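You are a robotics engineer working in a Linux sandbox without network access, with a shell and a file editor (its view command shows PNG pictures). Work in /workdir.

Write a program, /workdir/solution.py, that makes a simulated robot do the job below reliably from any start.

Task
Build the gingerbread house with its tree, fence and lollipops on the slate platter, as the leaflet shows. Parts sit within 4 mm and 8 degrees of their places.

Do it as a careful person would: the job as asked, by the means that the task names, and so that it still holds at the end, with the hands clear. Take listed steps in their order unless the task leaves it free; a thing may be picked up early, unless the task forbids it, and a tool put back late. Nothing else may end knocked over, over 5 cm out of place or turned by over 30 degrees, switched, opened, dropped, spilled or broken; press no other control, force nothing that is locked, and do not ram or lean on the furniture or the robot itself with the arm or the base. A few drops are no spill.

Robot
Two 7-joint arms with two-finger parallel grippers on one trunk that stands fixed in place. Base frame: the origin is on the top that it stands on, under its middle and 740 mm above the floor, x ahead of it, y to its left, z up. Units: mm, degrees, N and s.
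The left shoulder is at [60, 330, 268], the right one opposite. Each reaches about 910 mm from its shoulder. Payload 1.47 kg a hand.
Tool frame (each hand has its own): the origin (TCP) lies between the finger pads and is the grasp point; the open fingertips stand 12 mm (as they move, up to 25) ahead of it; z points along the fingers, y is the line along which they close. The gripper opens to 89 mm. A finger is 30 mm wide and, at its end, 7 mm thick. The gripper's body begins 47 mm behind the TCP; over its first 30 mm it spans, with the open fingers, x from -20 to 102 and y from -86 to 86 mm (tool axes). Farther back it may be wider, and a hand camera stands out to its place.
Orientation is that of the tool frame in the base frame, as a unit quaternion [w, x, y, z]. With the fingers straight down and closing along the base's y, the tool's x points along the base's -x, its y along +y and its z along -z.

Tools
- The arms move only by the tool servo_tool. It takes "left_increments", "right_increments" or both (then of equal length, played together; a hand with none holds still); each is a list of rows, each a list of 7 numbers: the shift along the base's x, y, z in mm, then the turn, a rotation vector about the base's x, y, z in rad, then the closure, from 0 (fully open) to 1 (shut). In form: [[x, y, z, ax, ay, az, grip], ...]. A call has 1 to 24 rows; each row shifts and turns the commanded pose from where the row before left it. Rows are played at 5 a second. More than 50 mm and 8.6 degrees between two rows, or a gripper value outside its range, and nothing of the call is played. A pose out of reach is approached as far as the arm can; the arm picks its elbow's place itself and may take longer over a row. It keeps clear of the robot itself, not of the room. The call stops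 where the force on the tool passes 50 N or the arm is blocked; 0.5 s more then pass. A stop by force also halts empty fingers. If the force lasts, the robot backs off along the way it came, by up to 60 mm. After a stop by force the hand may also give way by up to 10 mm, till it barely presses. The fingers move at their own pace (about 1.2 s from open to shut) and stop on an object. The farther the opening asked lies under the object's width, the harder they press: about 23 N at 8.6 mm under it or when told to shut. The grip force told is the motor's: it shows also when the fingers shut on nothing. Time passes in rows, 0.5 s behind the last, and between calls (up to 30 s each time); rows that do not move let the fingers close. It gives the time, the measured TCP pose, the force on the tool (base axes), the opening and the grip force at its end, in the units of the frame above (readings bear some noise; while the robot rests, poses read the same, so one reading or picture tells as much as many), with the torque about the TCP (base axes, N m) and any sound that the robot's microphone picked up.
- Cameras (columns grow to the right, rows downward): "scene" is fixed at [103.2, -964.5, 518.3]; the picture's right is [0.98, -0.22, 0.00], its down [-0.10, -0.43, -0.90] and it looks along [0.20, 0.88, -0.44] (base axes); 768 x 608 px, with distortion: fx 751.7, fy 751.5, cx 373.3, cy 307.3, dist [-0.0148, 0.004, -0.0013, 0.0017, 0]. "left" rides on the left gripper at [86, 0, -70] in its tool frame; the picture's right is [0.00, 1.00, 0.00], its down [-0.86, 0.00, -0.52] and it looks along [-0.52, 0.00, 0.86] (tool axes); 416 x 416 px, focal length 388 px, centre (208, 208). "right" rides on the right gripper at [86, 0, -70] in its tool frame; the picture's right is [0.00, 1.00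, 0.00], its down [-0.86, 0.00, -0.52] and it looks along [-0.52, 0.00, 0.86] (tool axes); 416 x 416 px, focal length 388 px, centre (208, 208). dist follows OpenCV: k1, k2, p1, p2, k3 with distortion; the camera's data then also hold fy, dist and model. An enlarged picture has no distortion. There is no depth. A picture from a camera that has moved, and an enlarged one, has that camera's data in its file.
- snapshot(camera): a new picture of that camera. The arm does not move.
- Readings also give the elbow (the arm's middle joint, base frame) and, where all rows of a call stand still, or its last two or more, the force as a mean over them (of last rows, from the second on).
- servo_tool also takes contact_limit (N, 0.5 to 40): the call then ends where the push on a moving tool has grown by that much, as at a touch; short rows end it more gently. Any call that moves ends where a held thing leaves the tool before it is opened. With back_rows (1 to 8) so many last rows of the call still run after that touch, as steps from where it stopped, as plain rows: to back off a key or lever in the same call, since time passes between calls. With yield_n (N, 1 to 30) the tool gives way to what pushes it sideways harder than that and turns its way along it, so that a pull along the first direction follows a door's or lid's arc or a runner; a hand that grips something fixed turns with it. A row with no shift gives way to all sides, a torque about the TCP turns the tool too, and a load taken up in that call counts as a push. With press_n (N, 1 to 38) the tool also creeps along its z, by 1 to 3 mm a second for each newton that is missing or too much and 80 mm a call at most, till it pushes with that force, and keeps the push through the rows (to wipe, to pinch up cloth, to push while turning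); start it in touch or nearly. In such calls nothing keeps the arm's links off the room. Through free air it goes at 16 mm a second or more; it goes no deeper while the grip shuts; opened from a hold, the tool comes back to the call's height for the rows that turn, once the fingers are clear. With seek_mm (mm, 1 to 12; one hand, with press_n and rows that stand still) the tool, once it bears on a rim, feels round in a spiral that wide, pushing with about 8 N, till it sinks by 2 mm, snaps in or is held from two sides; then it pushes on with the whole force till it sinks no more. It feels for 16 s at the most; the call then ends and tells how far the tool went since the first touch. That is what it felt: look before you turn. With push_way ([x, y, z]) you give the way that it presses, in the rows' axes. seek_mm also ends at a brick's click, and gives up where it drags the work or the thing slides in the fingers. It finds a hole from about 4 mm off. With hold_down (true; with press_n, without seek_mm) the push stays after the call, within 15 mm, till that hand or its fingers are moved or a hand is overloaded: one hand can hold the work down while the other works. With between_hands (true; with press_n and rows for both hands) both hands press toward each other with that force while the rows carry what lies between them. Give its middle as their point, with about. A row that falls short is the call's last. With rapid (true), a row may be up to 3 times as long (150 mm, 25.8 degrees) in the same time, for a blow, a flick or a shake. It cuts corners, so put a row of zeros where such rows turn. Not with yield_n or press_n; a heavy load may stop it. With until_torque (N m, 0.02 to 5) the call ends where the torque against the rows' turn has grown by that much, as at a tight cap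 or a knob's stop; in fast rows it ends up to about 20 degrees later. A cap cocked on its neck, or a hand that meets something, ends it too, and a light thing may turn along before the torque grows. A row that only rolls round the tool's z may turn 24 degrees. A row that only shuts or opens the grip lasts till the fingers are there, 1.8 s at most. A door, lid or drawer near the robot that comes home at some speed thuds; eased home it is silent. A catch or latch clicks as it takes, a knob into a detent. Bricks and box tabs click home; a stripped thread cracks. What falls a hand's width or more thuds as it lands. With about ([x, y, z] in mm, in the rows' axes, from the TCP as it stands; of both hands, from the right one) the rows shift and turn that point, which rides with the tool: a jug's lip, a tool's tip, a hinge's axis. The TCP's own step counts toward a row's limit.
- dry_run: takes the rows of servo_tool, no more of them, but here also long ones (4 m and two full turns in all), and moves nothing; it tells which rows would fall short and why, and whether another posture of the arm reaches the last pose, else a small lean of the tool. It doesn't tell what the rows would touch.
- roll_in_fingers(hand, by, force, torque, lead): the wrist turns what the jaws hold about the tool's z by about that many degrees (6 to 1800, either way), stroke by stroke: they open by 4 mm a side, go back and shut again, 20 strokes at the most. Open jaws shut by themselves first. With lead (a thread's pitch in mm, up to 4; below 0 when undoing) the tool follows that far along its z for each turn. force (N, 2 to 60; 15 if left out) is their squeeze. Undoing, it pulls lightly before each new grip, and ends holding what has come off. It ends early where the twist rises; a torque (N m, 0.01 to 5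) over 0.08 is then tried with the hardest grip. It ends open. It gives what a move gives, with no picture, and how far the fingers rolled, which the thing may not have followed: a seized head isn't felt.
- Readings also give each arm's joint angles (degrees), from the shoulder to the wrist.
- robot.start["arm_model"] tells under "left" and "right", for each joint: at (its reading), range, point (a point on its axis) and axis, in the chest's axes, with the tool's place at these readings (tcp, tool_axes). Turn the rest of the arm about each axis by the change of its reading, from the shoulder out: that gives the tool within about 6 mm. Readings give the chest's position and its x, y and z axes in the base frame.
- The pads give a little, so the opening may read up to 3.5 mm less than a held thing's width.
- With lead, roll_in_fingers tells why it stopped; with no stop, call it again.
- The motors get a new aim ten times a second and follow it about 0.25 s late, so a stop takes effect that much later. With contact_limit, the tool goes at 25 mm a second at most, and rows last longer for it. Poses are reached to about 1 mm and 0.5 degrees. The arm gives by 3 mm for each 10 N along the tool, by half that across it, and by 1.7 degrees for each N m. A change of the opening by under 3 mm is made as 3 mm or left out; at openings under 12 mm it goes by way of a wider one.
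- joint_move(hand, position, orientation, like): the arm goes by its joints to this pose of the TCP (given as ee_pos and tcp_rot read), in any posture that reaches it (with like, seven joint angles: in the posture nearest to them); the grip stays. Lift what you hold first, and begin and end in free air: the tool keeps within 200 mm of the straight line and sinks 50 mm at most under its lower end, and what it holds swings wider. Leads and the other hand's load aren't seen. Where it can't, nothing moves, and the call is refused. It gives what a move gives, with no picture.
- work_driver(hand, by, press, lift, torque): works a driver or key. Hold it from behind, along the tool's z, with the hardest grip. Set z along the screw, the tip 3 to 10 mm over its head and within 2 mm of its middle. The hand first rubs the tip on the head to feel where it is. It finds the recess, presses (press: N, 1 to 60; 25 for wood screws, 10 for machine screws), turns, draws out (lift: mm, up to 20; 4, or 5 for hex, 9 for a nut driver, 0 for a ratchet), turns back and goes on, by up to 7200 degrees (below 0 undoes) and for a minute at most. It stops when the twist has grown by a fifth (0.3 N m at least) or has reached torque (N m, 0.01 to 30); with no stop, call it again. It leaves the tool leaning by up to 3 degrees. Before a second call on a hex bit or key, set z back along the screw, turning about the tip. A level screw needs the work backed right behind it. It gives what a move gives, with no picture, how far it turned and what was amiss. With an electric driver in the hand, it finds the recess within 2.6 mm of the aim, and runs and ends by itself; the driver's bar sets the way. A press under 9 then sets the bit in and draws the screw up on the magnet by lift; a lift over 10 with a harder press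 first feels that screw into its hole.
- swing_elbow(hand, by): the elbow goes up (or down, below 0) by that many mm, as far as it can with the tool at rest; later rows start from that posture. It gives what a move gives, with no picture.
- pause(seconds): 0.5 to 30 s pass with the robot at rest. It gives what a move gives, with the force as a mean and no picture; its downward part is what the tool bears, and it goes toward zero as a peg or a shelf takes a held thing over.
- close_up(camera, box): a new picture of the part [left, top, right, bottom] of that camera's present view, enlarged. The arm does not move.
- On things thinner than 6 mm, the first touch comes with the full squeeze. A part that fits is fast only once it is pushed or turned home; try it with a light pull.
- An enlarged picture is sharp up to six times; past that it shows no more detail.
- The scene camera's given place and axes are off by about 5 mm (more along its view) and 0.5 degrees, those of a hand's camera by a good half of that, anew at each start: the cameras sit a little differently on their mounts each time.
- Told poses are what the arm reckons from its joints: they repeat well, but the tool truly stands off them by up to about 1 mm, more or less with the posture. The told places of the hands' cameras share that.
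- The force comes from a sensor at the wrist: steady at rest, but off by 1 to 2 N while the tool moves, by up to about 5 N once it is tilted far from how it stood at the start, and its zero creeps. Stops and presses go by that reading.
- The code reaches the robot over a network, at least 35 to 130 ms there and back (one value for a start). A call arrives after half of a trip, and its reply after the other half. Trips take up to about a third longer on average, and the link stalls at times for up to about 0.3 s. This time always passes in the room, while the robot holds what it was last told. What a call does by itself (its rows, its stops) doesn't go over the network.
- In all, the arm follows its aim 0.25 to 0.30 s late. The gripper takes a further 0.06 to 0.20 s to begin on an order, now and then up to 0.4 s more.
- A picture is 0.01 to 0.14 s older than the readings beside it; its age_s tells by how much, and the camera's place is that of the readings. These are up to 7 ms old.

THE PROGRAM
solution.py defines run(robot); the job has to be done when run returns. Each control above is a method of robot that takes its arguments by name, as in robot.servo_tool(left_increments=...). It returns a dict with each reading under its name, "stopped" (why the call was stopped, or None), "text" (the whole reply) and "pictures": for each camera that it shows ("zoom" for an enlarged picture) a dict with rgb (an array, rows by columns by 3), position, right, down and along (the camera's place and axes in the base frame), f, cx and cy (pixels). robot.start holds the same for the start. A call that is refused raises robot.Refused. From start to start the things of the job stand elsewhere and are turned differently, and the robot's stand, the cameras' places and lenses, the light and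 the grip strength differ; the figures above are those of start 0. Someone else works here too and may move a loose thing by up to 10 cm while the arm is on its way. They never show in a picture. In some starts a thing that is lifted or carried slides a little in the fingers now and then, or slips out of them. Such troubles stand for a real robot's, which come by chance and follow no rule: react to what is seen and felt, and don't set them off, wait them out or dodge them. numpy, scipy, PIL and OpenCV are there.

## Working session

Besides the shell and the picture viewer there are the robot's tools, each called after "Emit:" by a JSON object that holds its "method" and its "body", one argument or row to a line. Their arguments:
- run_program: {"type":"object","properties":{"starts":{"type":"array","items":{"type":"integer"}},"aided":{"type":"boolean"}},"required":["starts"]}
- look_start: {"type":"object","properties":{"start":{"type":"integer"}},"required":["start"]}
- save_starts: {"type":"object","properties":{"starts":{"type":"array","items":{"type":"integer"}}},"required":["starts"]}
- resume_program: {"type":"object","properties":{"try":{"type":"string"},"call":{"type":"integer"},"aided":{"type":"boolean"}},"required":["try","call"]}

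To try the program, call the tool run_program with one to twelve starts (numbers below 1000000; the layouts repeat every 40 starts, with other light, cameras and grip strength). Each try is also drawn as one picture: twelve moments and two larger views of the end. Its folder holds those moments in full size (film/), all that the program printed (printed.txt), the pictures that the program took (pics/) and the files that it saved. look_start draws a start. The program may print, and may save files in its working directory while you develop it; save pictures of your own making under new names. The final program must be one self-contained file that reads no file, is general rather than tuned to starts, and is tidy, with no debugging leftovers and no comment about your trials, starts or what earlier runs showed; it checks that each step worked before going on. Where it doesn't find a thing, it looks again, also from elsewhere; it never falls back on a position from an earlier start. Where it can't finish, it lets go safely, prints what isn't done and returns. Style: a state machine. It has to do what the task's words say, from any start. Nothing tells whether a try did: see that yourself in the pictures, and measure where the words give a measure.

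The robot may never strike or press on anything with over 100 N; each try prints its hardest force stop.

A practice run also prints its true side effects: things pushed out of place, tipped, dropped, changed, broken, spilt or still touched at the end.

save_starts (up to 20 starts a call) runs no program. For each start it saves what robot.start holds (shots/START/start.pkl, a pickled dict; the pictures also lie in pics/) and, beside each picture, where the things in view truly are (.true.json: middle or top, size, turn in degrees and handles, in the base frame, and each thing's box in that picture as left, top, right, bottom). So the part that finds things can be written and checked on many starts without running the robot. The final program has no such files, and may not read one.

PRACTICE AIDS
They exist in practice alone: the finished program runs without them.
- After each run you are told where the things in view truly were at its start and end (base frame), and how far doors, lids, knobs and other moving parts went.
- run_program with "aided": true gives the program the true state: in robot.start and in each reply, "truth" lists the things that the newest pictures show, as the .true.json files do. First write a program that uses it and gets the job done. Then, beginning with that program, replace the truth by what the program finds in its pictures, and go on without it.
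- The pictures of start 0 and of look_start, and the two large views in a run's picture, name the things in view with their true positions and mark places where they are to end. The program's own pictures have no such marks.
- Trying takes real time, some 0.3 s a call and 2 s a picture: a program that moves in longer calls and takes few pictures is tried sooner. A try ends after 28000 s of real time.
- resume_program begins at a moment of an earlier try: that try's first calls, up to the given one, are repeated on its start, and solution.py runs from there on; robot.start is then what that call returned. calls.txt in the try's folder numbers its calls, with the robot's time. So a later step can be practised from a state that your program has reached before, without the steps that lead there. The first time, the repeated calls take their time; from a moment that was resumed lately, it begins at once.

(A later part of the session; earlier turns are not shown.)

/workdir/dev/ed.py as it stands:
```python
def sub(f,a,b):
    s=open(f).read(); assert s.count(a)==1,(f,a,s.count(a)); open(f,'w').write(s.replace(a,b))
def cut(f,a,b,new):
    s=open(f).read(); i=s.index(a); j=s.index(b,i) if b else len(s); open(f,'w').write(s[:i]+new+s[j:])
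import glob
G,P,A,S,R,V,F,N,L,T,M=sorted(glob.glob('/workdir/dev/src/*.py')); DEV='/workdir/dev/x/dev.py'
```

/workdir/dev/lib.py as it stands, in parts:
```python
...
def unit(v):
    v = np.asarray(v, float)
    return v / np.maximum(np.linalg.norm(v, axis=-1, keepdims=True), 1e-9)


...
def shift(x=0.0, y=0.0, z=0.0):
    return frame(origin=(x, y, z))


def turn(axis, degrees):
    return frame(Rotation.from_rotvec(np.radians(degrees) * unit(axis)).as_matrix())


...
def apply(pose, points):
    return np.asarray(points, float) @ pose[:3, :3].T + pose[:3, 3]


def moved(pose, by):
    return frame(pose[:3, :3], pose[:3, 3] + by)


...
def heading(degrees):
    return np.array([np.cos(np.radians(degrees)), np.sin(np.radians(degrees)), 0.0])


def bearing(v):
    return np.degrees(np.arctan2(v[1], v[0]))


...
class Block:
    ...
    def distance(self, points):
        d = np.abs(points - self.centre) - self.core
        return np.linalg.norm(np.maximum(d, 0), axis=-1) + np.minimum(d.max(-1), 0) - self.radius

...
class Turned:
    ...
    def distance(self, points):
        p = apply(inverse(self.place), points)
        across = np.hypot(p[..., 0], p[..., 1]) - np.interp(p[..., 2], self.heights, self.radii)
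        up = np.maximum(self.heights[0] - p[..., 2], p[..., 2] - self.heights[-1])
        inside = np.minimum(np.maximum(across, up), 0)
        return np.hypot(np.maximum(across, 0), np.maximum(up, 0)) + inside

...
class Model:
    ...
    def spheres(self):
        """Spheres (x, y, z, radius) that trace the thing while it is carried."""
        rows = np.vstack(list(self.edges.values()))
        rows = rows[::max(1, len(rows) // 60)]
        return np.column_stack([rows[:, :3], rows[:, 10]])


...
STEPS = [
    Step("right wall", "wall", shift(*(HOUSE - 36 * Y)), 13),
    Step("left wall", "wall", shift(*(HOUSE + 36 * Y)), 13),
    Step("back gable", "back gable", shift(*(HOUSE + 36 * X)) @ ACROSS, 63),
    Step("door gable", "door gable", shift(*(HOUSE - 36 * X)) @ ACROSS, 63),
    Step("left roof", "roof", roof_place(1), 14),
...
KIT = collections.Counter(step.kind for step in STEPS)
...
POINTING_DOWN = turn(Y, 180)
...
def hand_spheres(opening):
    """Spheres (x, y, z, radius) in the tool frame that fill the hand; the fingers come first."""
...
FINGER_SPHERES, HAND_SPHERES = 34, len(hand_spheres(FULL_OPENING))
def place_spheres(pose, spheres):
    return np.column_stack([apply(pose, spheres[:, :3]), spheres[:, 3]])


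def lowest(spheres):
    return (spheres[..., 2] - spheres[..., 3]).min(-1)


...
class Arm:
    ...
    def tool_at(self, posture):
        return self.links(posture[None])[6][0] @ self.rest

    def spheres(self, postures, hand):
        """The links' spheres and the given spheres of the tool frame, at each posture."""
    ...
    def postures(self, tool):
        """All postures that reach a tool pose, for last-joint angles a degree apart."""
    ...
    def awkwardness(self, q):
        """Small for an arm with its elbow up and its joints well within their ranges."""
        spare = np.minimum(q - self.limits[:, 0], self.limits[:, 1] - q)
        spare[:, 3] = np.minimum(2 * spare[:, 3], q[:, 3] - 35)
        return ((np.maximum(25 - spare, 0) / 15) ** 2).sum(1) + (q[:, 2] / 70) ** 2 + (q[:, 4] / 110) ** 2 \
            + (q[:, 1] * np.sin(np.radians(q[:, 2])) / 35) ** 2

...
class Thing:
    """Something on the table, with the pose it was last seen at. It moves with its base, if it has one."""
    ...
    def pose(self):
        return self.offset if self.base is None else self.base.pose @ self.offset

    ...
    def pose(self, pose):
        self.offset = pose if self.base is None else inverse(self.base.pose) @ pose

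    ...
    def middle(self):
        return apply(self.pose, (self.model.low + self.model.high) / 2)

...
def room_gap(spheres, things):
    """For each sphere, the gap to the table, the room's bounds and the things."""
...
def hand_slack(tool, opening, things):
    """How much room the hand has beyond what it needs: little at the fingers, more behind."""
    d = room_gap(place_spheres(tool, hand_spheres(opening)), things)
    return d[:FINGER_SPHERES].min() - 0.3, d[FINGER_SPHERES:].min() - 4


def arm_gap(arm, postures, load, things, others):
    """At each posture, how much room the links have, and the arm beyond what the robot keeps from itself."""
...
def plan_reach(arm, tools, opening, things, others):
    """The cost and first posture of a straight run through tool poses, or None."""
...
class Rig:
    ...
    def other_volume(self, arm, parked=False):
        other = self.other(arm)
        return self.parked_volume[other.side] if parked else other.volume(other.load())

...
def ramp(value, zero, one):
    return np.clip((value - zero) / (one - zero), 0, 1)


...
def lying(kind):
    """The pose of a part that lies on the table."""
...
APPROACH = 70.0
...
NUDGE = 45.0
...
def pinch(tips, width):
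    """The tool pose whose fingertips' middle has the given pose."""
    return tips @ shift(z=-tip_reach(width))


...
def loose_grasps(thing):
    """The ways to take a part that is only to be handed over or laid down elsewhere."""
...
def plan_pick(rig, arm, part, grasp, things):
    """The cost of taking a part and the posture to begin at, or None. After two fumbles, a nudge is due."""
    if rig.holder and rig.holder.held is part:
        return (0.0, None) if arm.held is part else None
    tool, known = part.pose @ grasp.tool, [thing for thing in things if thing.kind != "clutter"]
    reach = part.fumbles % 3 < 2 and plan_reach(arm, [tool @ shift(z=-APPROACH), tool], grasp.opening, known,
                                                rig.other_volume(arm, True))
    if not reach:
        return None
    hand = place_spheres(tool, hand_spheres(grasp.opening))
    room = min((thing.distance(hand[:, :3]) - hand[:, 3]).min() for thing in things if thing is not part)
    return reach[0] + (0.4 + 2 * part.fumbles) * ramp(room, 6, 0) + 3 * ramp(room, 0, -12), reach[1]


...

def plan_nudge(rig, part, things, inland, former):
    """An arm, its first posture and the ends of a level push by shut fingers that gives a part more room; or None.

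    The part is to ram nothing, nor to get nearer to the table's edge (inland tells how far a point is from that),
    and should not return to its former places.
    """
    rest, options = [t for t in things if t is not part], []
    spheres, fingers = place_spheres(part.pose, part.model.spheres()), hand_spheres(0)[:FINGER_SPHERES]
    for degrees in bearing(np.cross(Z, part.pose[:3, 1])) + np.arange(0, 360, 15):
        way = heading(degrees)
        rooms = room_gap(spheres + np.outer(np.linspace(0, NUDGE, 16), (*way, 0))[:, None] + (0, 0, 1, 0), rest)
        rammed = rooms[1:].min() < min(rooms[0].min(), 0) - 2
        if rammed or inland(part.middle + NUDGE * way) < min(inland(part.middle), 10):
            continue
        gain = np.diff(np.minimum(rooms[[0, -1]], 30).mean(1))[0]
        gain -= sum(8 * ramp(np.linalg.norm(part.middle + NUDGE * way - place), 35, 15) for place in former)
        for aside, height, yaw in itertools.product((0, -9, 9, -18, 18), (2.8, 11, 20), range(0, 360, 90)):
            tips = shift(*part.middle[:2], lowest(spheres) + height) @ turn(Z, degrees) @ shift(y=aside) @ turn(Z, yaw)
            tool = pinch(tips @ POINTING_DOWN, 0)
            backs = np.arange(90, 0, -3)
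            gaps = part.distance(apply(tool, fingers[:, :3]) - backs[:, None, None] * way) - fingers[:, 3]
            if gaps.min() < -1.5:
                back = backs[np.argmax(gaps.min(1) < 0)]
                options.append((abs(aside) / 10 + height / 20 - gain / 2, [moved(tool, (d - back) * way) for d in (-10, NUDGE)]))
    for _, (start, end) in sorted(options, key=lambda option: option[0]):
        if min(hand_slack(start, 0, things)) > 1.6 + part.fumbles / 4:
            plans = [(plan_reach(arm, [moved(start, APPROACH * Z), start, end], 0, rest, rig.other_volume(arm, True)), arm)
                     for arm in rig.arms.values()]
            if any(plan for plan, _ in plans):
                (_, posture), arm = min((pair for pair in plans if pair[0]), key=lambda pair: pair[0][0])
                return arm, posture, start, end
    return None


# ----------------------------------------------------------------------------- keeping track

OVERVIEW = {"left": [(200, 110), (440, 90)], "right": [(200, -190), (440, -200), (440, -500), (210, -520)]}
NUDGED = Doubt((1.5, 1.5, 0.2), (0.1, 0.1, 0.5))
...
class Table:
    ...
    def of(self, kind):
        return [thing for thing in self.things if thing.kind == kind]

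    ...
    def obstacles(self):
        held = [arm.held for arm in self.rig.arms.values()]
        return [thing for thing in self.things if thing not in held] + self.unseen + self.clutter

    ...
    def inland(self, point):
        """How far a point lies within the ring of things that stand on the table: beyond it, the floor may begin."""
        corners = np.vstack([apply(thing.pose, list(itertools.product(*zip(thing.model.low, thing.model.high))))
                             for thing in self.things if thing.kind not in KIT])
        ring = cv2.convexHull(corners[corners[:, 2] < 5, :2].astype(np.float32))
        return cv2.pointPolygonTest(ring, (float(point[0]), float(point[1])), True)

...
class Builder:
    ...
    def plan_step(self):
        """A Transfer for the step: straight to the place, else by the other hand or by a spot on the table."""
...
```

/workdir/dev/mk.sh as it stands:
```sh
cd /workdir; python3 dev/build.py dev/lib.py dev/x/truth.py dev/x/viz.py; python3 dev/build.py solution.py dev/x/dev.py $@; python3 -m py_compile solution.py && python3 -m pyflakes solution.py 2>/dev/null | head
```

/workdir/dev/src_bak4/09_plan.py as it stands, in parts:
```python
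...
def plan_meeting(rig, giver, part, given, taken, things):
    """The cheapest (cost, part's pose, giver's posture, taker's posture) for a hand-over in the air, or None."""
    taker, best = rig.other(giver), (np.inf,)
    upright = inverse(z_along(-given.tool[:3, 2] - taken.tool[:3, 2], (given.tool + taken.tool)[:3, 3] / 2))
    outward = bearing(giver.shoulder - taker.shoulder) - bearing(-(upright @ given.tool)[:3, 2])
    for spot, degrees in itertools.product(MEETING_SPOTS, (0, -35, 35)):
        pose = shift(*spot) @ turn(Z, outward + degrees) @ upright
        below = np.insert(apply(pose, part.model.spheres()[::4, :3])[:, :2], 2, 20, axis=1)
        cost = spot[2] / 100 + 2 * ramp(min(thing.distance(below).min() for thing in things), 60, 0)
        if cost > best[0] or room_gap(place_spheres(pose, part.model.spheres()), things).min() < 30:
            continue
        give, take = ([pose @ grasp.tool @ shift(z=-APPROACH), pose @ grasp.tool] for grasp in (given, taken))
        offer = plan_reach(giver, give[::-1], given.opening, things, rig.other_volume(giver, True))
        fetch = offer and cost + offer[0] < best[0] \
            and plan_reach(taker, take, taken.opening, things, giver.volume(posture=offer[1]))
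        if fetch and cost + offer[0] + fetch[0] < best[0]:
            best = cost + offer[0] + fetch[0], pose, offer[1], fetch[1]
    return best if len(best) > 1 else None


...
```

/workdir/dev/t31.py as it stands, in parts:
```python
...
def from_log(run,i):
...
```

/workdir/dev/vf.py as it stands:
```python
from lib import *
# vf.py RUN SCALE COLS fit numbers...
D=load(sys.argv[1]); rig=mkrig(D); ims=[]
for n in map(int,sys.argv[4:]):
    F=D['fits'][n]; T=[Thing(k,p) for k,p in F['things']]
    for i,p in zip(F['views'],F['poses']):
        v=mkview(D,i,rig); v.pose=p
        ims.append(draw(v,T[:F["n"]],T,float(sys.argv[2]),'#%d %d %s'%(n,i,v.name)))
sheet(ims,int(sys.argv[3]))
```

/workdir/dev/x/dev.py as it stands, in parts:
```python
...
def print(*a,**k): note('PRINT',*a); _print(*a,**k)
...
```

View /workdir/dev/m1.png

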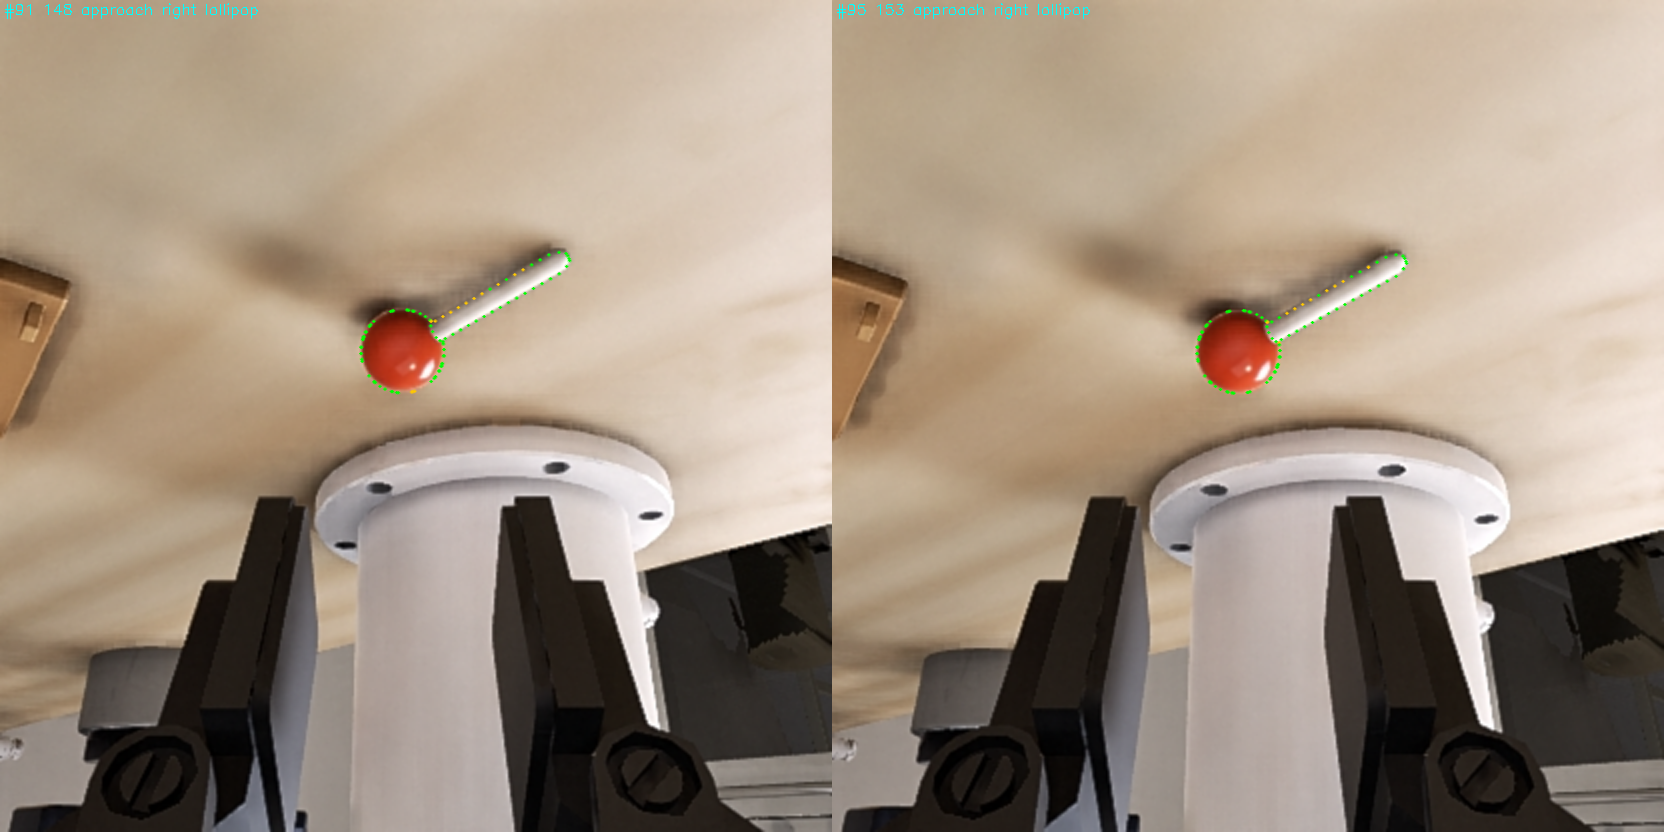

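```bash
cd /workdir/dev; cat > t63.py <<'EOF'
from lib import *
from t31 import from_log
import time
np.set_printoptions(precision=1,suppress=True,linewidth=200)
B,D=from_log('047_start17',98); T=B.table; rig=B.rig; things=T.obstacles()
part=T.of('candy stick')[0]; print(part.middle,part.pose[:3,2]*100)
for a in rig.arms.values(): a.joints=rig.parking[a.side]; a.tool=a.tool_at(a.joints)
for g in loose_grasps(part):
    tool=part.pose@g.tool
    res=[]
    for a in rig.arms.values():
        op=a.postures(tool); op=op[a.awkwardness(op)<9]
        res.append('%s n%d gap %.0f'%(a.side,len(op),arm_gap(a,op,hand_spheres(g.opening),things,rig.other_volume(a,True)).max() if len(op) else -99))
    print(round(g.cost,1),tool[:3,2]*10,tool[:3,0]*10,np.round(hand_slack(tool,g.opening,things),1),res,[bool(plan_pick(rig,a,part,g,things)) for a in rig.arms.values()])
EOF
python3 t63.py | awk 'NR==1 || NR%2==0' | cut -c1-150 | head -45
```

```text
[ 166.8 -229.     6. ] [-54.7  83.7   0. ]
0.0 [ -0.   0. -10.] [ 5.5 -8.4 -0. ] [ 2.7 29.5] ['left n151 gap -36', 'right n0 gap -99'] [False, False]
1.2 [-1.5 -0.9 -9.8] [ 5.5 -8.4 -0. ] [-0.  29.3] ['left n159 gap -2', 'right n4 gap -36'] [False, False]
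1.2 [ 1.5  0.9 -9.8] [ 5.5 -8.4 -0. ] [-0.  29.3] ['left n143 gap -83', 'right n0 gap -99'] [False, False]
1.7 [-1.9  2.9 -9.4] [ 5.1 -7.9 -3.4] [ 1.1 27.2] ['left n110 gap -18', 'right n0 gap -99'] [False, False]
2.9 [-3.3  1.9 -9.3] [ 5.1 -7.9 -3.4] [-1.5 26.6] ['left n116 gap -5', 'right n52 gap -21'] [False, False]
2.9 [-0.4  3.8 -9.3] [ 5.1 -7.9 -3.4] [-1.5 26.6] ['left n98 gap -44', 'right n0 gap -99'] [False, False]
1.7 [ 1.9 -2.9 -9.4] [ 5.1 -7.9  3.4] [ 1.1 27.2] ['left n147 gap -4', 'right n0 gap -99'] [False, False]
2.9 [ 0.4 -3.8 -9.3] [ 5.1 -7.9  3.4] [-1.5 26.6] ['left n64 gap 8', 'right n167 gap 15'] [False, False]
2.9 [ 3.3 -1.9 -9.3] [ 5.1 -7.9  3.4] [-1.5 26.6] ['left n186 gap -23', 'right n0 gap -99'] [False, False]
2.0 [ -0.   0. -10.] [ 5.5 -8.4 -0. ] [ 2.6 28.5] ['left n171 gap -16', 'right n0 gap -99'] [False, False]
3.1 [-3.1 -2.  -9.3] [ 5.5 -8.4 -0. ] [-2.4 25.4] ['left n180 gap 38', 'right n196 gap 39'] [False, False]
3.1 [ 3.1  2.  -9.3] [ 5.5 -8.4 -0. ] [-2.4 25.4] ['left n147 gap -74', 'right n0 gap -99'] [False, False]
3.7 [-4.7 -3.1 -8.3] [ 5.5 -8.4 -0. ] [-5.  17.6] ['left n172 gap 49', 'right n217 gap 68'] [False, False]
3.7 [ 4.7  3.1 -8.3] [ 5.5 -8.4 -0. ] [-5.  17.6] ['left n130 gap -61', 'right n0 gap -99'] [False, False]
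3.2 [-2.3  3.5 -9.1] [ 5.  -7.6 -4.2] [ 1.5 25.7] ['left n129 gap -27', 'right n0 gap -99'] [False, False]
4.3 [-5.2  1.7 -8.4] [ 3.6 -8.5 -3.9] [-3.5 22.5] ['left n130 gap 22', 'right n202 gap 31'] [False, False]
4.3 [ 0.5  5.4 -8.4] [ 6.3 -6.7 -3.9] [-3.5 22.5] ['left n107 gap -87', 'right n0 gap -99'] [False, False]
5.0 [-6.6  0.8 -7.5] [ 3.  -8.9 -3.5] [-5.9 15. ] ['left n127 gap 39', 'right n218 gap 58'] [False, False]
5.0 [ 1.9  6.3 -7.5] [ 6.9 -6.3 -3.5] [-5.9 12.5] ['left n77 gap -119', 'right n0 gap -99'] [False, False]
3.2 [ 2.3 -3.5 -9.1] [ 5.  -7.6  4.2] [-6.1 25.3] ['left n38 gap 29', 'right n165 gap 29'] [False, False]
4.3 [-0.5 -5.4 -8.4] [ 6.3 -6.7  3.9] [-10.5  15.5] ['left n113 gap 49', 'right n189 gap 68'] [False, False]
4.3 [ 5.2 -1.7 -8.4] [ 3.6 -8.5  3.9] [-10.5  15.5] ['left n194 gap -17', 'right n63 gap -3'] [False, False]
5.0 [-1.9 -6.3 -7.5] [ 6.9 -6.3  3.5] [-12.2   8.7] ['left n137 gap 50', 'right n198 gap 69'] [False, False]
5.0 [ 6.6 -0.8 -7.5] [ 3.  -8.9  3.5] [-12.2   8.7] ['left n161 gap -39', 'right n50 gap -20'] [False, False]
2.0 [ -0.   0. -10.] [ 5.5 -8.4 -0. ] [ 2.6 28.5] ['left n129 gap -28', 'right n0 gap -99'] [False, False]
3.1 [-3.1 -2.  -9.3] [ 5.5 -8.4 -0. ] [-2.4 25.4] ['left n139 gap 16', 'right n198 gap 29'] [False, False]
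3.1 [ 3.1  2.  -9.3] [ 5.5 -8.4 -0. ] [-2.4 25.4] ['left n101 gap -99', 'right n0 gap -99'] [False, False]
3.7 [-4.7 -3.1 -8.3] [ 5.5 -8.4 -0. ] [-5.  17.2] ['left n139 gap 33', 'right n220 gap 52'] [False, False]
3.7 [ 4.7  3.1 -8.3] [ 5.5 -8.4 -0. ] [-5.   8.8] ['left n74 gap -112', 'right n0 gap -99'] [False, False]
3.2 [-2.3  3.5 -9.1] [ 5.  -7.6 -4.2] [-6.1 25.3] ['left n0 gap -99', 'right n58 gap -18'] [False, False]
4.3 [-5.2  1.7 -8.4] [ 3.6 -8.5 -3.9] [-10.5  15.5] ['left n41 gap 23', 'right n216 gap 42'] [False, False]
4.3 [ 0.5  5.4 -8.4] [ 6.3 -6.7 -3.9] [-10.5  15.5] ['left n0 gap -99', 'right n0 gap -99'] [False, False]
5.0 [-6.6  0.8 -7.5] [ 3.  -8.9 -3.5] [-12.2   7.6] ['left n45 gap 32', 'right n222 gap 51'] [False, False]
5.0 [ 1.9  6.3 -7.5] [ 6.9 -6.3 -3.5] [-12.2   8.7] ['left n0 gap -99', 'right n0 gap -99'] [False, False]
3.2 [ 2.3 -3.5 -9.1] [ 5.  -7.6  4.2] [ 1.5 25.7] ['left n93 gap -16', 'right n0 gap -99'] [False, False]
4.3 [-0.5 -5.4 -8.4] [ 6.3 -6.7  3.9] [-3.5 22.5] ['left n43 gap 12', 'right n196 gap 31'] [False, False]
4.3 [ 5.2 -1.7 -8.4] [ 3.6 -8.5  3.9] [-3.5 22.5] ['left n164 gap -64', 'right n0 gap -99'] [False, False]
5.0 [-1.9 -6.3 -7.5] [ 6.9 -6.3  3.5] [-5.9 15. ] ['left n57 gap 29', 'right n221 gap 48'] [False, False]
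5.0 [ 6.6 -0.8 -7.5] [ 3.  -8.9  3.5] [-5.9  5.9] ['left n136 gap -73', 'right n0 gap -99'] [False, False]
```

```bash
cd /workdir/dev; cat > t64.py <<'EOF'
from lib import *
from t31 import from_log
import time
np.set_printoptions(precision=1,suppress=True,linewidth=200)
for k in KIT:
    p=Thing(k,lying(k)); print(k,lowest(place_spheres(p.pose,p.model.spheres())).round(1),len(p.model.spheres()))
B,D=from_log('047_start17',98); T=B.table; rig=B.rig; things=T.obstacles()
part=T.of('candy stick')[0]; print(part.middle,part.pose[:3,2]*100,T.inland(part.middle))
t0=time.process_time(); print(plan_nudge(rig,part,things,T.inland,[]),time.process_time()-t0)
EOF
python3 t64.py; grep -n "def spheres" -A22 src/02_parts.py | tail -30; sed -n 75,207p src/03_arm.py
```

```text
wall 0.0 62
back gable 0.0 61
door gable 0.0 61
roof -1.0 69
candy stick -0.0 65
forked tree 0.0 66
pointed tree 0.0 71
fence 0.0 69
lollipop 0.0 73
[ 166.8 -229.     6. ] [-54.7  83.7   0. ] 172.17248988199887
None 15.528553134000001
155:    def spheres(self):
156-        """Spheres (x, y, z, radius) that trace the thing while it is carried."""
157-        rows = np.vstack(list(self.edges.values()))
158-        rows = rows[::max(1, len(rows) // 60)]
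159-        return np.column_stack([rows[:, :3], rows[:, 10]])
160-
161-
162-# ----------------------------------------------------------------------------- the things
163-
164-SLATE_TOP = 12.0
165-RACK_FLOOR = 8.0
166-RACK_PITCH = 38.0
167-ROOF_PITCH = 35.0
168-BALL_RADIUS = 9.5
169-STEM_LENGTH = 42.5
170-HOUSE = np.array([18.0, 45.0, SLATE_TOP])
171-TREE = np.array([35.0, -78.4, SLATE_TOP])
172-FENCE = np.array([-52.1, -75.2, SLATE_TOP])
173-MOUNDS = [np.array([-64.0, y, SLATE_TOP]) for y in (85.0, 5.0)]
174-MOUND_HEIGHT = 12.0
175-
176-
177-def icing():
        self.shunned = []                  # postures that led to trouble
        self.held = None                   # the thing in the fingers
        self.grip = None                   # and its pose in the tool frame
        self.read(start)

    def read(self, reply):
        w, x, y, z = reply[self.side + "_tcp_rot"]
        self.tool = frame(Rotation.from_quat([x, y, z, w]).as_matrix(), reply[self.side + "_ee_pos"])
        self.joints = np.array(reply[self.side + "_joint angles"], float)
        self.opening = float(np.clip(reply[self.side + "_width"], 0, FULL_OPENING))
        self.squeeze = reply[self.side + "_finger_force"]
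        if self.held is not None:
            self.held.pose = self.tool @ self.grip

    def hold(self, thing):
        """Notes that a thing is in the fingers, at its present pose."""
        thing.ride(None)
        self.held, self.grip = thing, inverse(self.tool) @ thing.pose

    def pads(self):
        """The tool's axes between the ends of the finger pads."""
        return self.tool @ shift(z=tip_reach(self.opening) - 8)

    def links(self, postures):
        """How each of the seven links is displaced from the model's posture."""
        pose, out = np.tile(np.eye(4), (len(postures), 1, 1)), []
        for i in range(7):
            step = np.tile(np.eye(4), (len(postures), 1, 1))
            step[:, :3, :3] = spin(self.axes[i], np.radians(postures[:, i] - self.zero[i]))
            step[:, :3, 3] = self.points[i] - step[:, :3, :3] @ self.points[i]
            pose = pose @ step
            out.append(pose)
        return out

    def tool_at(self, posture):
        return self.links(posture[None])[6][0] @ self.rest

    def spheres(self, postures, hand):
        """The links' spheres and the given spheres of the tool frame, at each posture."""
        links = self.links(postures)
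        body = np.stack([links[i] @ np.append(p, 1) for i, p, _ in self.body], axis=1)
        body[..., 3] = [r for _, _, r in self.body]
        tools = links[6] @ self.rest
        centres = hand[:, :3] @ tools[:, :3, :3].transpose(0, 2, 1) + tools[:, None, :3, 3]
        radii = np.broadcast_to(hand[:, 3:], (len(postures), len(hand), 1))
        return body, np.concatenate([centres, radii], axis=-1)

    def load(self):
        """The spheres of the hand and of what it holds, in the tool frame."""
        spheres = hand_spheres(self.opening)
        if self.held is None:
            return spheres
        return np.vstack([spheres, place_spheres(self.grip, self.held.model.spheres())])

    def volume(self, load=np.zeros((0, 4)), posture=None):
        """The spheres of the whole arm, with the given ones of the tool frame."""
        body, hand = self.spheres((self.joints if posture is None else posture)[None], load)
        return np.vstack([self.column, body[0], hand[0]])

    def astray(self, posture):
        """How far any part of the arm is from where it would be in a posture."""
        now, then = (self.volume(hand_spheres(FULL_OPENING), q) for q in (self.joints, posture))
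        return np.linalg.norm(now - then, axis=1).max()

    def postures(self, tool):
        """All postures that reach a tool pose, for last-joint angles a degree apart."""
        a, s, w0, e0 = self.axes, self.shoulder, self.points[4], self.points[3]
        last = np.arange(self.limits[6, 0] + 5, self.limits[6, 1] - 4)
        whole = tool @ inverse(self.rest)
        wrist_turn = whole[:3, :3] @ spin(a[6], -np.radians(last - self.zero[6]))
        reach = wrist_turn @ (w0 - self.points[6]) + apply(whole, self.points[6]) - s
        upper, fore = s - e0, w0 - e0
        cosine = (dot(upper, upper) + dot(fore, fore) - dot(reach, reach)) \
            / (2 * np.linalg.norm(upper) * np.linalg.norm(fore))
        inner = angle_about(a[3], upper, fore)
        bend = np.sign(inner) * np.arccos(np.clip(cosine, -1, 1)) - inner
        elbow_turn = spin(a[3], bend)
        u0, f0 = unit(elbow_turn @ fore - upper), elbow_turn @ a[4]
        u, sixth = unit(reach), wrist_turn @ a[5]
        cone = dot(u0, f0)[:, None]
        across = sixth - dot(sixth, u)[:, None] * u
        share = -cone * dot(sixth, u)[:, None] / np.maximum(np.linalg.norm(across, axis=1, keepdims=True), 1e-9)
        remainder = 1 - cone ** 2 - share ** 2
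        possible = (np.abs(cosine) < 0.96) & (remainder[:, 0] > 0)

        def basis(first, second):
            third = unit(np.cross(first, second))
            return np.stack([first, np.cross(third, first), third], axis=-1)

        found = []
        for side, flip in itertools.product((-1, 1), repeat=2):
            f = cone * u + share * unit(across) + side * np.sqrt(np.abs(remainder)) * np.cross(u, unit(across))
            arm_turn = basis(u, f) @ basis(u0, f0).transpose(0, 2, 1)
            third = arm_turn @ a[2]
            second = flip * unit(np.cross(a[0], third))
            first = angle_about(a[0], a[1], second)
            change = [first, angle_about(second, spin(a[0], first) @ a[2], third),
                      angle_about(third, second, arm_turn @ a[1]), bend,
                      angle_about(f, arm_turn @ elbow_turn @ a[5], sixth),
                      angle_about(sixth, f, wrist_turn @ a[6]) - angle_about(a[5], a[4], a[6])]
            q = np.column_stack([np.degrees(change).T + self.zero[:6], last])
            middle = self.limits.mean(1)
            found.append(((q - middle + 180) % 360 - 180 + middle)[possible])
        q = np.vstack(found)
        return q[((q > self.limits[:, 0] + 3) & (q < self.limits[:, 1] - 3)).all(1)]

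    def follow(self, posture, tool):
        """The posture that the arm comes to from this one at a nearby tool pose, or None."""
        for _ in range(12):
            links = np.array(self.links(posture[None]))[:, 0]
            now = links[6] @ self.rest
            error = np.concatenate([(tool - now)[:3, 3] / 300, rotation_vector(now, tool)])
            if np.abs(error).max() < 1e-3:
                return posture if (np.abs(posture - self.limits.mean(1)) < np.ptp(self.limits, axis=1) / 2 - 2).all() else None
            axes = dot(links[:, :3, :3], self.axes[:, None])
            points = dot(links[:, :3, :3], self.points[:, None]) + links[:, :3, 3]
            effect = np.hstack([np.cross(axes, now[:3, 3] - points) / 300, axes])
            step = effect @ np.linalg.solve(effect.T @ effect + 2e-3 * np.eye(6), error)
            posture = posture + np.degrees(step) * min(1, 0.3 / np.abs(step).max())
        return None

    def awkwardness(self, q):
        """Small for an arm with its elbow up and its joints well within their ranges."""
        spare = np.minimum(q - self.limits[:, 0], self.limits[:, 1] - q)
        spare[:, 3] = np.minimum(2 * spare[:, 3], q[:, 3] - 35)
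        return ((np.maximum(25 - spare, 0) / 15) ** 2).sum(1) + (q[:, 2] / 70) ** 2 + (q[:, 4] / 110) ** 2 \
            + (q[:, 1] * np.sin(np.radians(q[:, 2])) / 35) ** 2

    def reluctance(self, q):
        """The cost of postures: their awkwardness, and more near those that led to trouble."""
        return self.awkwardness(q) + sum(4.0 * (np.abs(q - posture).max(1) < 12) for posture in self.shunned)
```

```bash
cd /workdir/dev; cat > /tmp/e3.py <<'EOF'
from ed import *
sub(L,'''for thing in things if thing is not part)
    return reach[0] + (0.4 + 2 * part.fumbles) * ramp(room, 6, 0) + 3 * ramp(room, 0, -12), reach[1]''','''for thing in things)
    return reach[0] + (0.4 + 2 * part.fumbles) * ramp(room, 6, 0) + 3 * ramp(room, 2, -10), reach[1]''')
cut(L,'def plan_nudge(',None,'''def plan_nudge(rig, part, things, inland, former):
    """An arm, its first posture and the ends of a level push by shut fingers that gives a part more room; or None.

    The part is to ram nothing, nor to get nearer to the table's edge (inland tells how far a point is from that).
    It should get away from the robot's columns, and not return to its former places.
    """
    rest, options = [t for t in things if t is not part], []
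    spheres, fingers = place_spheres(part.pose, part.model.spheres()), hand_spheres(0)[:FINGER_SPHERES]
    columns = np.array([thing.pose[:3, 3] for thing in rest if thing.kind in ("trunk", "arm foot")])
    for degrees in bearing(np.cross(Z, part.pose[:3, 1])) + np.arange(0, 360, 15):
        way = heading(degrees)
        places = part.middle + np.outer((0, NUDGE), way)
        rooms = room_gap(spheres + np.outer(np.linspace(0, NUDGE, 16), (*way, 0))[:, None] + (0, 0, 1, 0), rest)
        if rooms[1:].min() < min(rooms[0].min(), 0) - 2 or inland(places[1]) < min(inland(places[0]), 10):
            continue
        remoteness = ramp(np.linalg.norm(places[:, None] - columns, axis=-1), 100, 230).sum(1)
        gain = np.diff(np.minimum(rooms[[0, -1]], 30).mean(1) + 30 * remoteness)[0]
        gain -= sum(8 * ramp(np.linalg.norm(places[1] - place), 35, 15) for place in former)
        for aside, height, lean, yaw in itertools.product((0, -9, 9, -18, 18), (2.8, 11, 20), (0, 25), range(0, 360, 90)):
            tips = shift(*part.middle[:2]) @ turn(Z, degrees) @ shift(y=aside) @ turn(Y, lean) @ turn(Z, yaw)
            tool = pinch(tips @ POINTING_DOWN, 0)
            tool = moved(tool, (lowest(spheres) + height + lean / 25 - lowest(place_spheres(tool, fingers))) * Z)
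            backs = np.arange(90, 0, -3)
            gaps = part.distance(apply(tool, fingers[:, :3]) - backs[:, None, None] * way) - fingers[:, 3]
            if gaps.min() < -1.5:
                back = backs[np.argmax(gaps.min(1) < 0)]
                cost = abs(aside) / 10 + height / 20 + lean / 15 - gain / 2
                options.append((cost, [moved(tool, (d - back) * way) for d in (-10, NUDGE)]))
    for _, (start, end) in sorted(options, key=lambda option: option[0]):
        if min(hand_slack(start, 0, things)) > 1.2 + min(part.fumbles, 4) / 4:
            plans = [(plan_reach(arm, [moved(start, APPROACH * Z), start, end], 0, rest, rig.other_volume(arm, True)), arm)
                     for arm in rig.arms.values()]
            if any(plan for plan, _ in plans):
                (_, posture), arm = min((pair for pair in plans if pair[0]), key=lambda pair: pair[0][0])
                return arm, posture, start, end
    return None
''')
EOF
PYTHONPATH=. python3 /tmp/e3.py; sh mk.sh; cat > t64.py <<'EOF'
from lib import *
from t31 import from_log
import time
np.set_printoptions(precision=1,suppress=True,linewidth=200)
B,D=from_log('047_start17',98); T=B.table; rig=B.rig; things=T.obstacles()
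for a in rig.arms.values(): a.joints=rig.parking[a.side]; a.tool=a.tool_at(a.joints)
part=T.of('candy stick')[0]
for _ in range(3):
    t0=time.process_time(); p=B.plan_step(); print(part.middle,p and (p.arm.side,p.cost,p.landing.ghost.base),time.process_time()-t0)
    if p: break
    t0=time.process_time(); r=plan_nudge(rig,part,things,T.inland,[]); print(r and (r[0].side,r[2][:3,3],r[3][:3,3],r[2][:3,2]*10),time.process_time()-t0)
    part.pose=moved(part.pose,45*unit((r[3]-r[2])[:3,3]))
B,D=from_log('047_start28',147); T=B.table; rig=B.rig; things=T.obstacles(); B.step=STEPS[-1]
for a in rig.arms.values(): a.joints=rig.parking[a.side]; a.tool=a.tool_at(a.joints)
for t in T.of('lollipop'):
    if t.pose[2,2]>.9: t.step=STEPS[-2]
t0=time.process_time(); p=B.plan_step(); tool=p.part.pose@p.grasp.tool; hand=place_spheres(tool,hand_spheres(p.grasp.opening)); print(p.part.middle,p.arm.side,p.cost,tool[:3,2],(p.part.distance(hand[:,:3])-hand[:,3]).min(),time.process_time()-t0)
EOF
python3 t64.py
```

```text
[ 166.8 -229.     6. ] None 7.04430305
('left', array([ 157. , -240. ,   27.6]), array([ 193.7, -199. ,   27.6]), array([-2.8, -3.1, -9.1])) 4.932409739999999
[ 196.9 -195.5    6. ] ('left', np.float64(1.1385963394586542), <lib.Thing object at 0x7f5e45342e50>) 0.1700636609999986
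[ 159.5 -405.4    7.2] right 5.094183579337465 [-0.2  0.4 -0.9] 4.940832563452398 34.96305349399999
```

```bash
cd /workdir/dev; awk '/== right roof/{f=1} /== candy/{f=0} f' ../runs/047_start27/notes.txt | cut -c1-170 | head -80; echo; tail -42 ../runs/047_start27/notes.txt | cut -c1-170
```

```text
 346  680 == right roof left cost 3.3 width 16 
 352  693    fit#47 [82] roof m0.95/174 [1.3 0.9 0.1] [-0.2  0.1  0.1] 
 355  701 pick open 15.5 squeeze 3.6 cpu 0
 359  711    INJECTED DROP at [ 529.1 -274.3  376.3] fall 327
 360  712 PRINT right roof: the part has left the fingers
 377  737    fit#48 [83, 84, 85, 86] P m0.93/1192 [-0.4  0.1] 
 377  737    fit#49 [83, 84, 85, 86] wall ra m0.93/41 [0.1 0.3 0. ] [ 0.  -0.  -0.1] 
 377  737    fit#50 [83, 84, 85, 86] garden  m0.97/529 [-1.   0.2  0. ] [ 0. -0.  0.] 
 377  737    fallen#51 roof (array([ 320. , -255.6,   19.5]), array([-0.1, -0.2,  1. ]), array([0.6, 0.8, 0.3])) cpu 4
 377  737    TRUTH off 132 gingerbread roof panel [198.0, -306.0, 11.0] tilt 0
 377  737 == right roof left cost 1.7 width 16 
 383  753    fit#52 [87] roof m0.93/162 [-0.3 -1.  -0. ] [ 0.4 -0.5  0.3] 
 386  760 pick open 16.0 squeeze 3.5 cpu 0
 389  768    low carry n 18 fall mean 48 max 89 astray 20
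 396  788    fit#53 [88, 89] P m0.89/225 [-0.2 -1. ] | roof m0.72/203 [-2.  -0.6  1.9] [-0.2  0.3  0. ] 
 401  792    fit#54 [90, 91] P m0.88/199 [ 0.3 -0.1] | roof m0.82/192 [-0.1 -0.2  0. ] [ 0.1  0.2 -0.1] 
 401  792 align  cpu 12
 406  799    fit#55 [92, 93] P m0.88/181 [ 0.1 -0.1] | roof m0.79/151 [ 0.8 -0.1  0.8] [-0.5  6.1 -1. ] 
 411  804    fit#56 [94, 95] P m0.89/171 [0.1 0.2] | roof m0.78/154 [ 0.4 -0.1 -0.5] [-0.   5.7 -1.3] 
 411  804 insert open 16.0 squeeze 2.9 misfit 1.4 5.9 cpu 1
 417  811    fit#57 [96, 97] P m0.75/254 [-0.1  0.4] | roof m0.06/214 [0.1 0.1 0.7] [-0.7 -0.8 -1.5] 
 420  818    fit#58 [96, 97, 98] P m0.83/677 [0.8 0.7] | roof m0.10/346 [-2.9 -0.1 -0.6] [-0.3 -1.7 -1.3] 
 425  828    fit#59 [96, 97, 98, 99] P m0.84/1114 [0.7 0.8] | roof m0.10/430 [-3.2 -0.2 -0.2] [-0.5 -2.9 -1.3] 
 425  828 check  misfit 1.4 5.9 cpu 3
 425  828 PRINT right roof: the part does not sit right
 439  858    fit#60 [100, 101, 102, 103] P m0.87/1828 [0.5 0.4] 
 439  858    fit#61 [100, 101, 102, 103] wall ra m0.97/190 [ 0.1 -0.   0. ] [-0.  0.  0.] 
 439  858    fit#62 [100, 101, 102, 103] garden  m0.95/235 [ 0.4 -0.9  0. ] [ 0. -0.  0.] 
 439  858    fit#63 [100, 101, 102, 103] roof m0.09/453 [1.1 0.2 0.3] [ 0.3  1.  -0.7] 
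 439  858    fallen#64 roof (array([ 429.4, -163.8,   30.1]), array([-0.1,  0. ,  1. ]), array([-0.1, -1. , -0. ])) cpu 5
 439  858 search  cpu 9
 439  858 == right roof left cost 1.8 width 16 
 444  874    fit#65 [104] roof m0.72/175 [ 0.4  0.5 -0. ] [ 0.1 -0.   0.1] 
 447  882 pick open 16.0 squeeze 3.0 cpu 0
 451  895    low carry n 22 fall mean 73 max 89 astray 53
 458  914 REFUSED joint_move it found no way there; nothing moved
 459  914 REFUSED joint_move it found no way there; nothing moved
 460  914 REFUSED joint_move it found no way there; nothing moved
 470  935    fit#66 [105, 106] P m0.93/250 [-0.4 -0.1] | roof m0.70/236 [-1.3 -0.9  1.4] [-0.2 -1.7  0.1] 
 475  943    fit#67 [107, 108] P m0.90/248 [ 0.2 -0.2] | roof m0.61/230 [ 0.1 -0.2  0.5] [-0.2 -0.8 -0.3] 
 475  943 align  cpu 24
 480  954    fit#68 [109, 110] P m0.89/230 [0.4 0.1] | roof m0.75/148 [-0.1  0.2 -0.1] [-0.1  5.9  0.2] 
 485  960    fit#69 [111, 112] P m0.87/218 [-0.1 -0. ] | roof m0.70/145 [0.1 0.6 0.6] [ 0.5  3.1 -0.2] 
 485  960 insert open 16.0 squeeze 3.3 misfit 0.9 2.9 cpu 1
 491  966    fit#70 [113, 114] P m0.87/292 [-0.3  0.2] | roof m0.06/189 [-0.1  0.3 -0.6] [ 0.7  0.5 -0.6] 
 494  972    fit#71 [113, 114, 115] P m0.85/728 [0.  0.5] | roof m0.13/314 [-1.3  0.4 -1. ] [ 0.5  0.  -0.2] 
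 499  982    fit#72 [113, 114, 115, 116] P m0.89/1165 [-0.   0.6] | roof m0.12/397 [-1.4  0.4 -1.1] [ 0.7 -0.2  0.1] 
 499  982 check  misfit 0.9 2.9 cpu 3
 499  982 PRINT right roof: the part does not sit right
 513 1013    fit#73 [117, 118, 119, 120] P m0.89/1946 [-0.3  0.6] 
 513 1013    fit#74 [117, 118, 119, 120] wall ra m0.96/261 [-1.4  0.4 -0. ] [0. 0. 0.] 
 513 1013    fit#75 [117, 118, 119, 120] garden  m0.95/149 [-0.3 -0.5  0. ] [ 0. -0.  0.] 
 513 1013    fit#76 [117, 118, 119, 120] roof m0.08/436 [-2.5 -1.1 -0.8] [-0.6  1.4 -4.3] 
 513 1013    fallen#77 roof (array([ 402.2, -182.9,   27.2]), array([-0.1,  0. ,  1. ]), array([-1. ,  0.2, -0.1])) cpu 6
 513 1013 search  cpu 9
 513 1013 == right roof left cost 1.7 width 16 
 520 1032    fit#78 [121] roof m0.89/174 [ 1.7 -0.3  0. ] [-0.3  0.2  0. ] 
 523 1039 pick open 16.0 squeeze 4.0 cpu 0
 527 1049    low carry n 14 fall mean 75 max 89 astray 54
 535 1074    fit#79 [122, 123] P m0.84/311 [ 0.3 -0.1] | roof m0.71/233 [-1.3 -0.2  2.8] [ 1.  -0.6  0.3] 
 540 1079    fit#80 [124, 125] P m0.87/303 [-0.1 -0.1] | roof m0.74/222 [-0.1 -0.1 -0.2] [-0.3 -0.2 -0. ] 
 540 1079 align  cpu 14
 545 1086    fit#81 [126, 127] P m0.86/287 [0.3 0.3] | roof m0.73/177 [-0.4 -0.3  0.7] [-0.2 -2.2 -0.2] 
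 545 1086 insert open 16.0 squeeze 4.0 misfit 1.0 2.1 cpu 0
 551 1092    fit#82 [128, 129] P m0.92/368 [ 0.1 -0.4] | roof m0.86/261 [-1.3  1.2  1.1] [ 1.1  0.2 -0.1] 
 551 1092 check  misfit 1.8 0.9 cpu 0

 938 1832    stem margin 16.4 turned 1.8
 943 1837    fit#135 [207, 208] P m0.91/389 [0.  0.2] | lollipo m0.72/68 [ 0.1 -0.3  0.2] [ 0.  0. -0.] 
 943 1837    stem margin 21.2 turned 0.8
 948 1844    fit#136 [209, 210] P m0.91/347 [-0. -0.] | lollipo m0.71/70 [-0.  -0.1  0.2] [-0. -0. -0.] 
 948 1844    stem margin 19.2 turned 1.0
 948 1844 insert open 18.5 squeeze 2.1 misfit 1.6 0.9 cpu 1
 956 1854    fit#137 [211, 212] P m0.95/470 [0.  0.1] | lollipo m0.98/118 [-0.5  1.6  0.2] [-4.6 -1.3 -0. ] 
 956 1854 check  misfit 2.9 4.7 TRUE tilt [10, 4] cpu 0
 969 1881    fit#138 [213, 214, 215, 216] P m0.90/1561 [-0.6 -0.4] 
 969 1881    fit#139 [213, 214, 215, 216] wall ra m0.79/187 [ 1.6 -0.3  0. ] [ 0.   0.  -0.1] 
 969 1881    fit#140 [213, 214, 215, 216] garden  m0.90/189 [-1.7 -0.6 -0. ] [0.  0.  0.2] 
 969 1881    fit#141 [213, 214, 215, 216] candy s m0.86/684 [ 0.3  0.4 -0.4] [-0.   0.1 -0.3] misfit 1.0 0.4
 969 1881    fit#142 [213, 214, 215, 216] pointed m0.70/245 [-0.2  0.2  0.5] [ 0.   0.2 -0.2] misfit 0.9 0.6
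 969 1881    fit#143 [213, 214, 215, 216] lollipo m0.89/201 [ 1.3 -2.  -0.1] [ 5.7  3.7 -0.4] misfit 6.0 9.1
 969 1881    fit#144 [213, 214, 215, 216] lollipo m0.96/227 [-0.1 -0.1  0.2] [ 0.2 -0.2  0. ] misfit 2.8 4.5
 969 1881    fit#145 [213, 214, 215, 216] fence m0.87/314 [-0.2  0.3  0.3] [ 0.2  0.2 -0. ] misfit 0.5 0.7
 969 1881 PRINT left lollipop: the part is no longer in its place
 983 1914    fit#146 [217, 218, 219, 220] P m0.91/1760 [ 0.2 -0. ] 
 983 1914    fit#147 [217, 218, 219, 220] wall ra m0.96/329 [ 0.7  0.6 -0. ] [-0.  0. -0.] 
 983 1914    fit#148 [217, 218, 219, 220] garden  m0.91/178 [-0.5  0.1 -0. ] [ 0.   0.  -0.2] 
 983 1914 == left lollipop left cost 1.9 width 19 
 988 1927    fit#149 [221] lollipo m0.72/82 [-0.8  0.2 -0. ] [ 0.2  0.  -0.3] 
 991 1934 pick open 18.5 squeeze 2.5 cpu 0
 994 1940    low carry n 10 fall mean 38 max 63 astray 6
 999 1946    fit#150 [222, 223] P m0.92/224 [ 0.1 -0.2] | lollipo m0.81/76 [-1.3  0.3  0.1] [-0. -0. -0.] 
 999 1946    stem margin 14.0 turned 1.0
1004 1951    fit#151 [224, 225] P m0.92/223 [ 0.1 -0. ] | lollipo m0.84/77 [ 0.3  0.1 -0.1] [ 0. -0.  0.] 
1004 1951    stem margin 19.0 turned 0.0
1009 1958    fit#152 [226, 227] P m0.91/200 [0.2 0.2] | lollipo m0.87/81 [-0.6  0.2  0.9] [-0. -0. -0.] 
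1009 1958    stem margin 12.4 turned 0.5
1009 1958 insert open 18.5 squeeze 2.2 misfit 1.5 0.5 cpu 1
1018 1968    fit#153 [228, 229] P m0.92/312 [-0.1 -0.3] | lollipo m0.97/116 [-0.8  1.4  0.3] [-4.  -2.3  0. ] 
1018 1968 check  misfit 3.1 4.6 TRUE tilt [4, 4] cpu 0
1030 1994    fit#154 [230, 231, 232, 233] P m0.90/1749 [-0.3  0.1] 
1030 1994    fit#155 [230, 231, 232, 233] wall ra m0.93/339 [ 0.4 -0.2  0. ] [-0.  -0.  -0.1] 
1030 1994    fit#156 [230, 231, 232, 233] garden  m0.88/148 [ 2.4  0.1 -0. ] [ 0.   0.  -0.1] 
1030 1994    fit#157 [230, 231, 232, 233] candy s m0.82/669 [0.4 0.5 0.2] [ 0.  -0.  -0.1] misfit 1.3 0.2
1030 1994    fit#158 [230, 231, 232, 233] pointed m0.84/257 [-0.1  0.3  0.1] [-0.4  0.6 -0.2] misfit 0.6 0.7
1030 1994    fit#159 [230, 231, 232, 233] lollipo m0.93/232 [-0.1  0.   0.1] [-0.1 -0.2  0. ] misfit 3.3 4.8
1030 1994    fit#160 [230, 231, 232, 233] lollipo m0.91/234 [-0.1  0.   0.3] [-0.1 -0.4  0. ] misfit 3.1 4.9
1030 1994    fit#161 [230, 231, 232, 233] fence m0.66/316 [0.4 0.2 0.3] [ 0.4 -3.1 -0.3] misfit 0.8 2.9
1032 2003 PRINT The house is built.
```

```bash
cd /workdir/dev; python3 vf.py 047_start27 1.9 2 56 69
```

```text
(no output)
```

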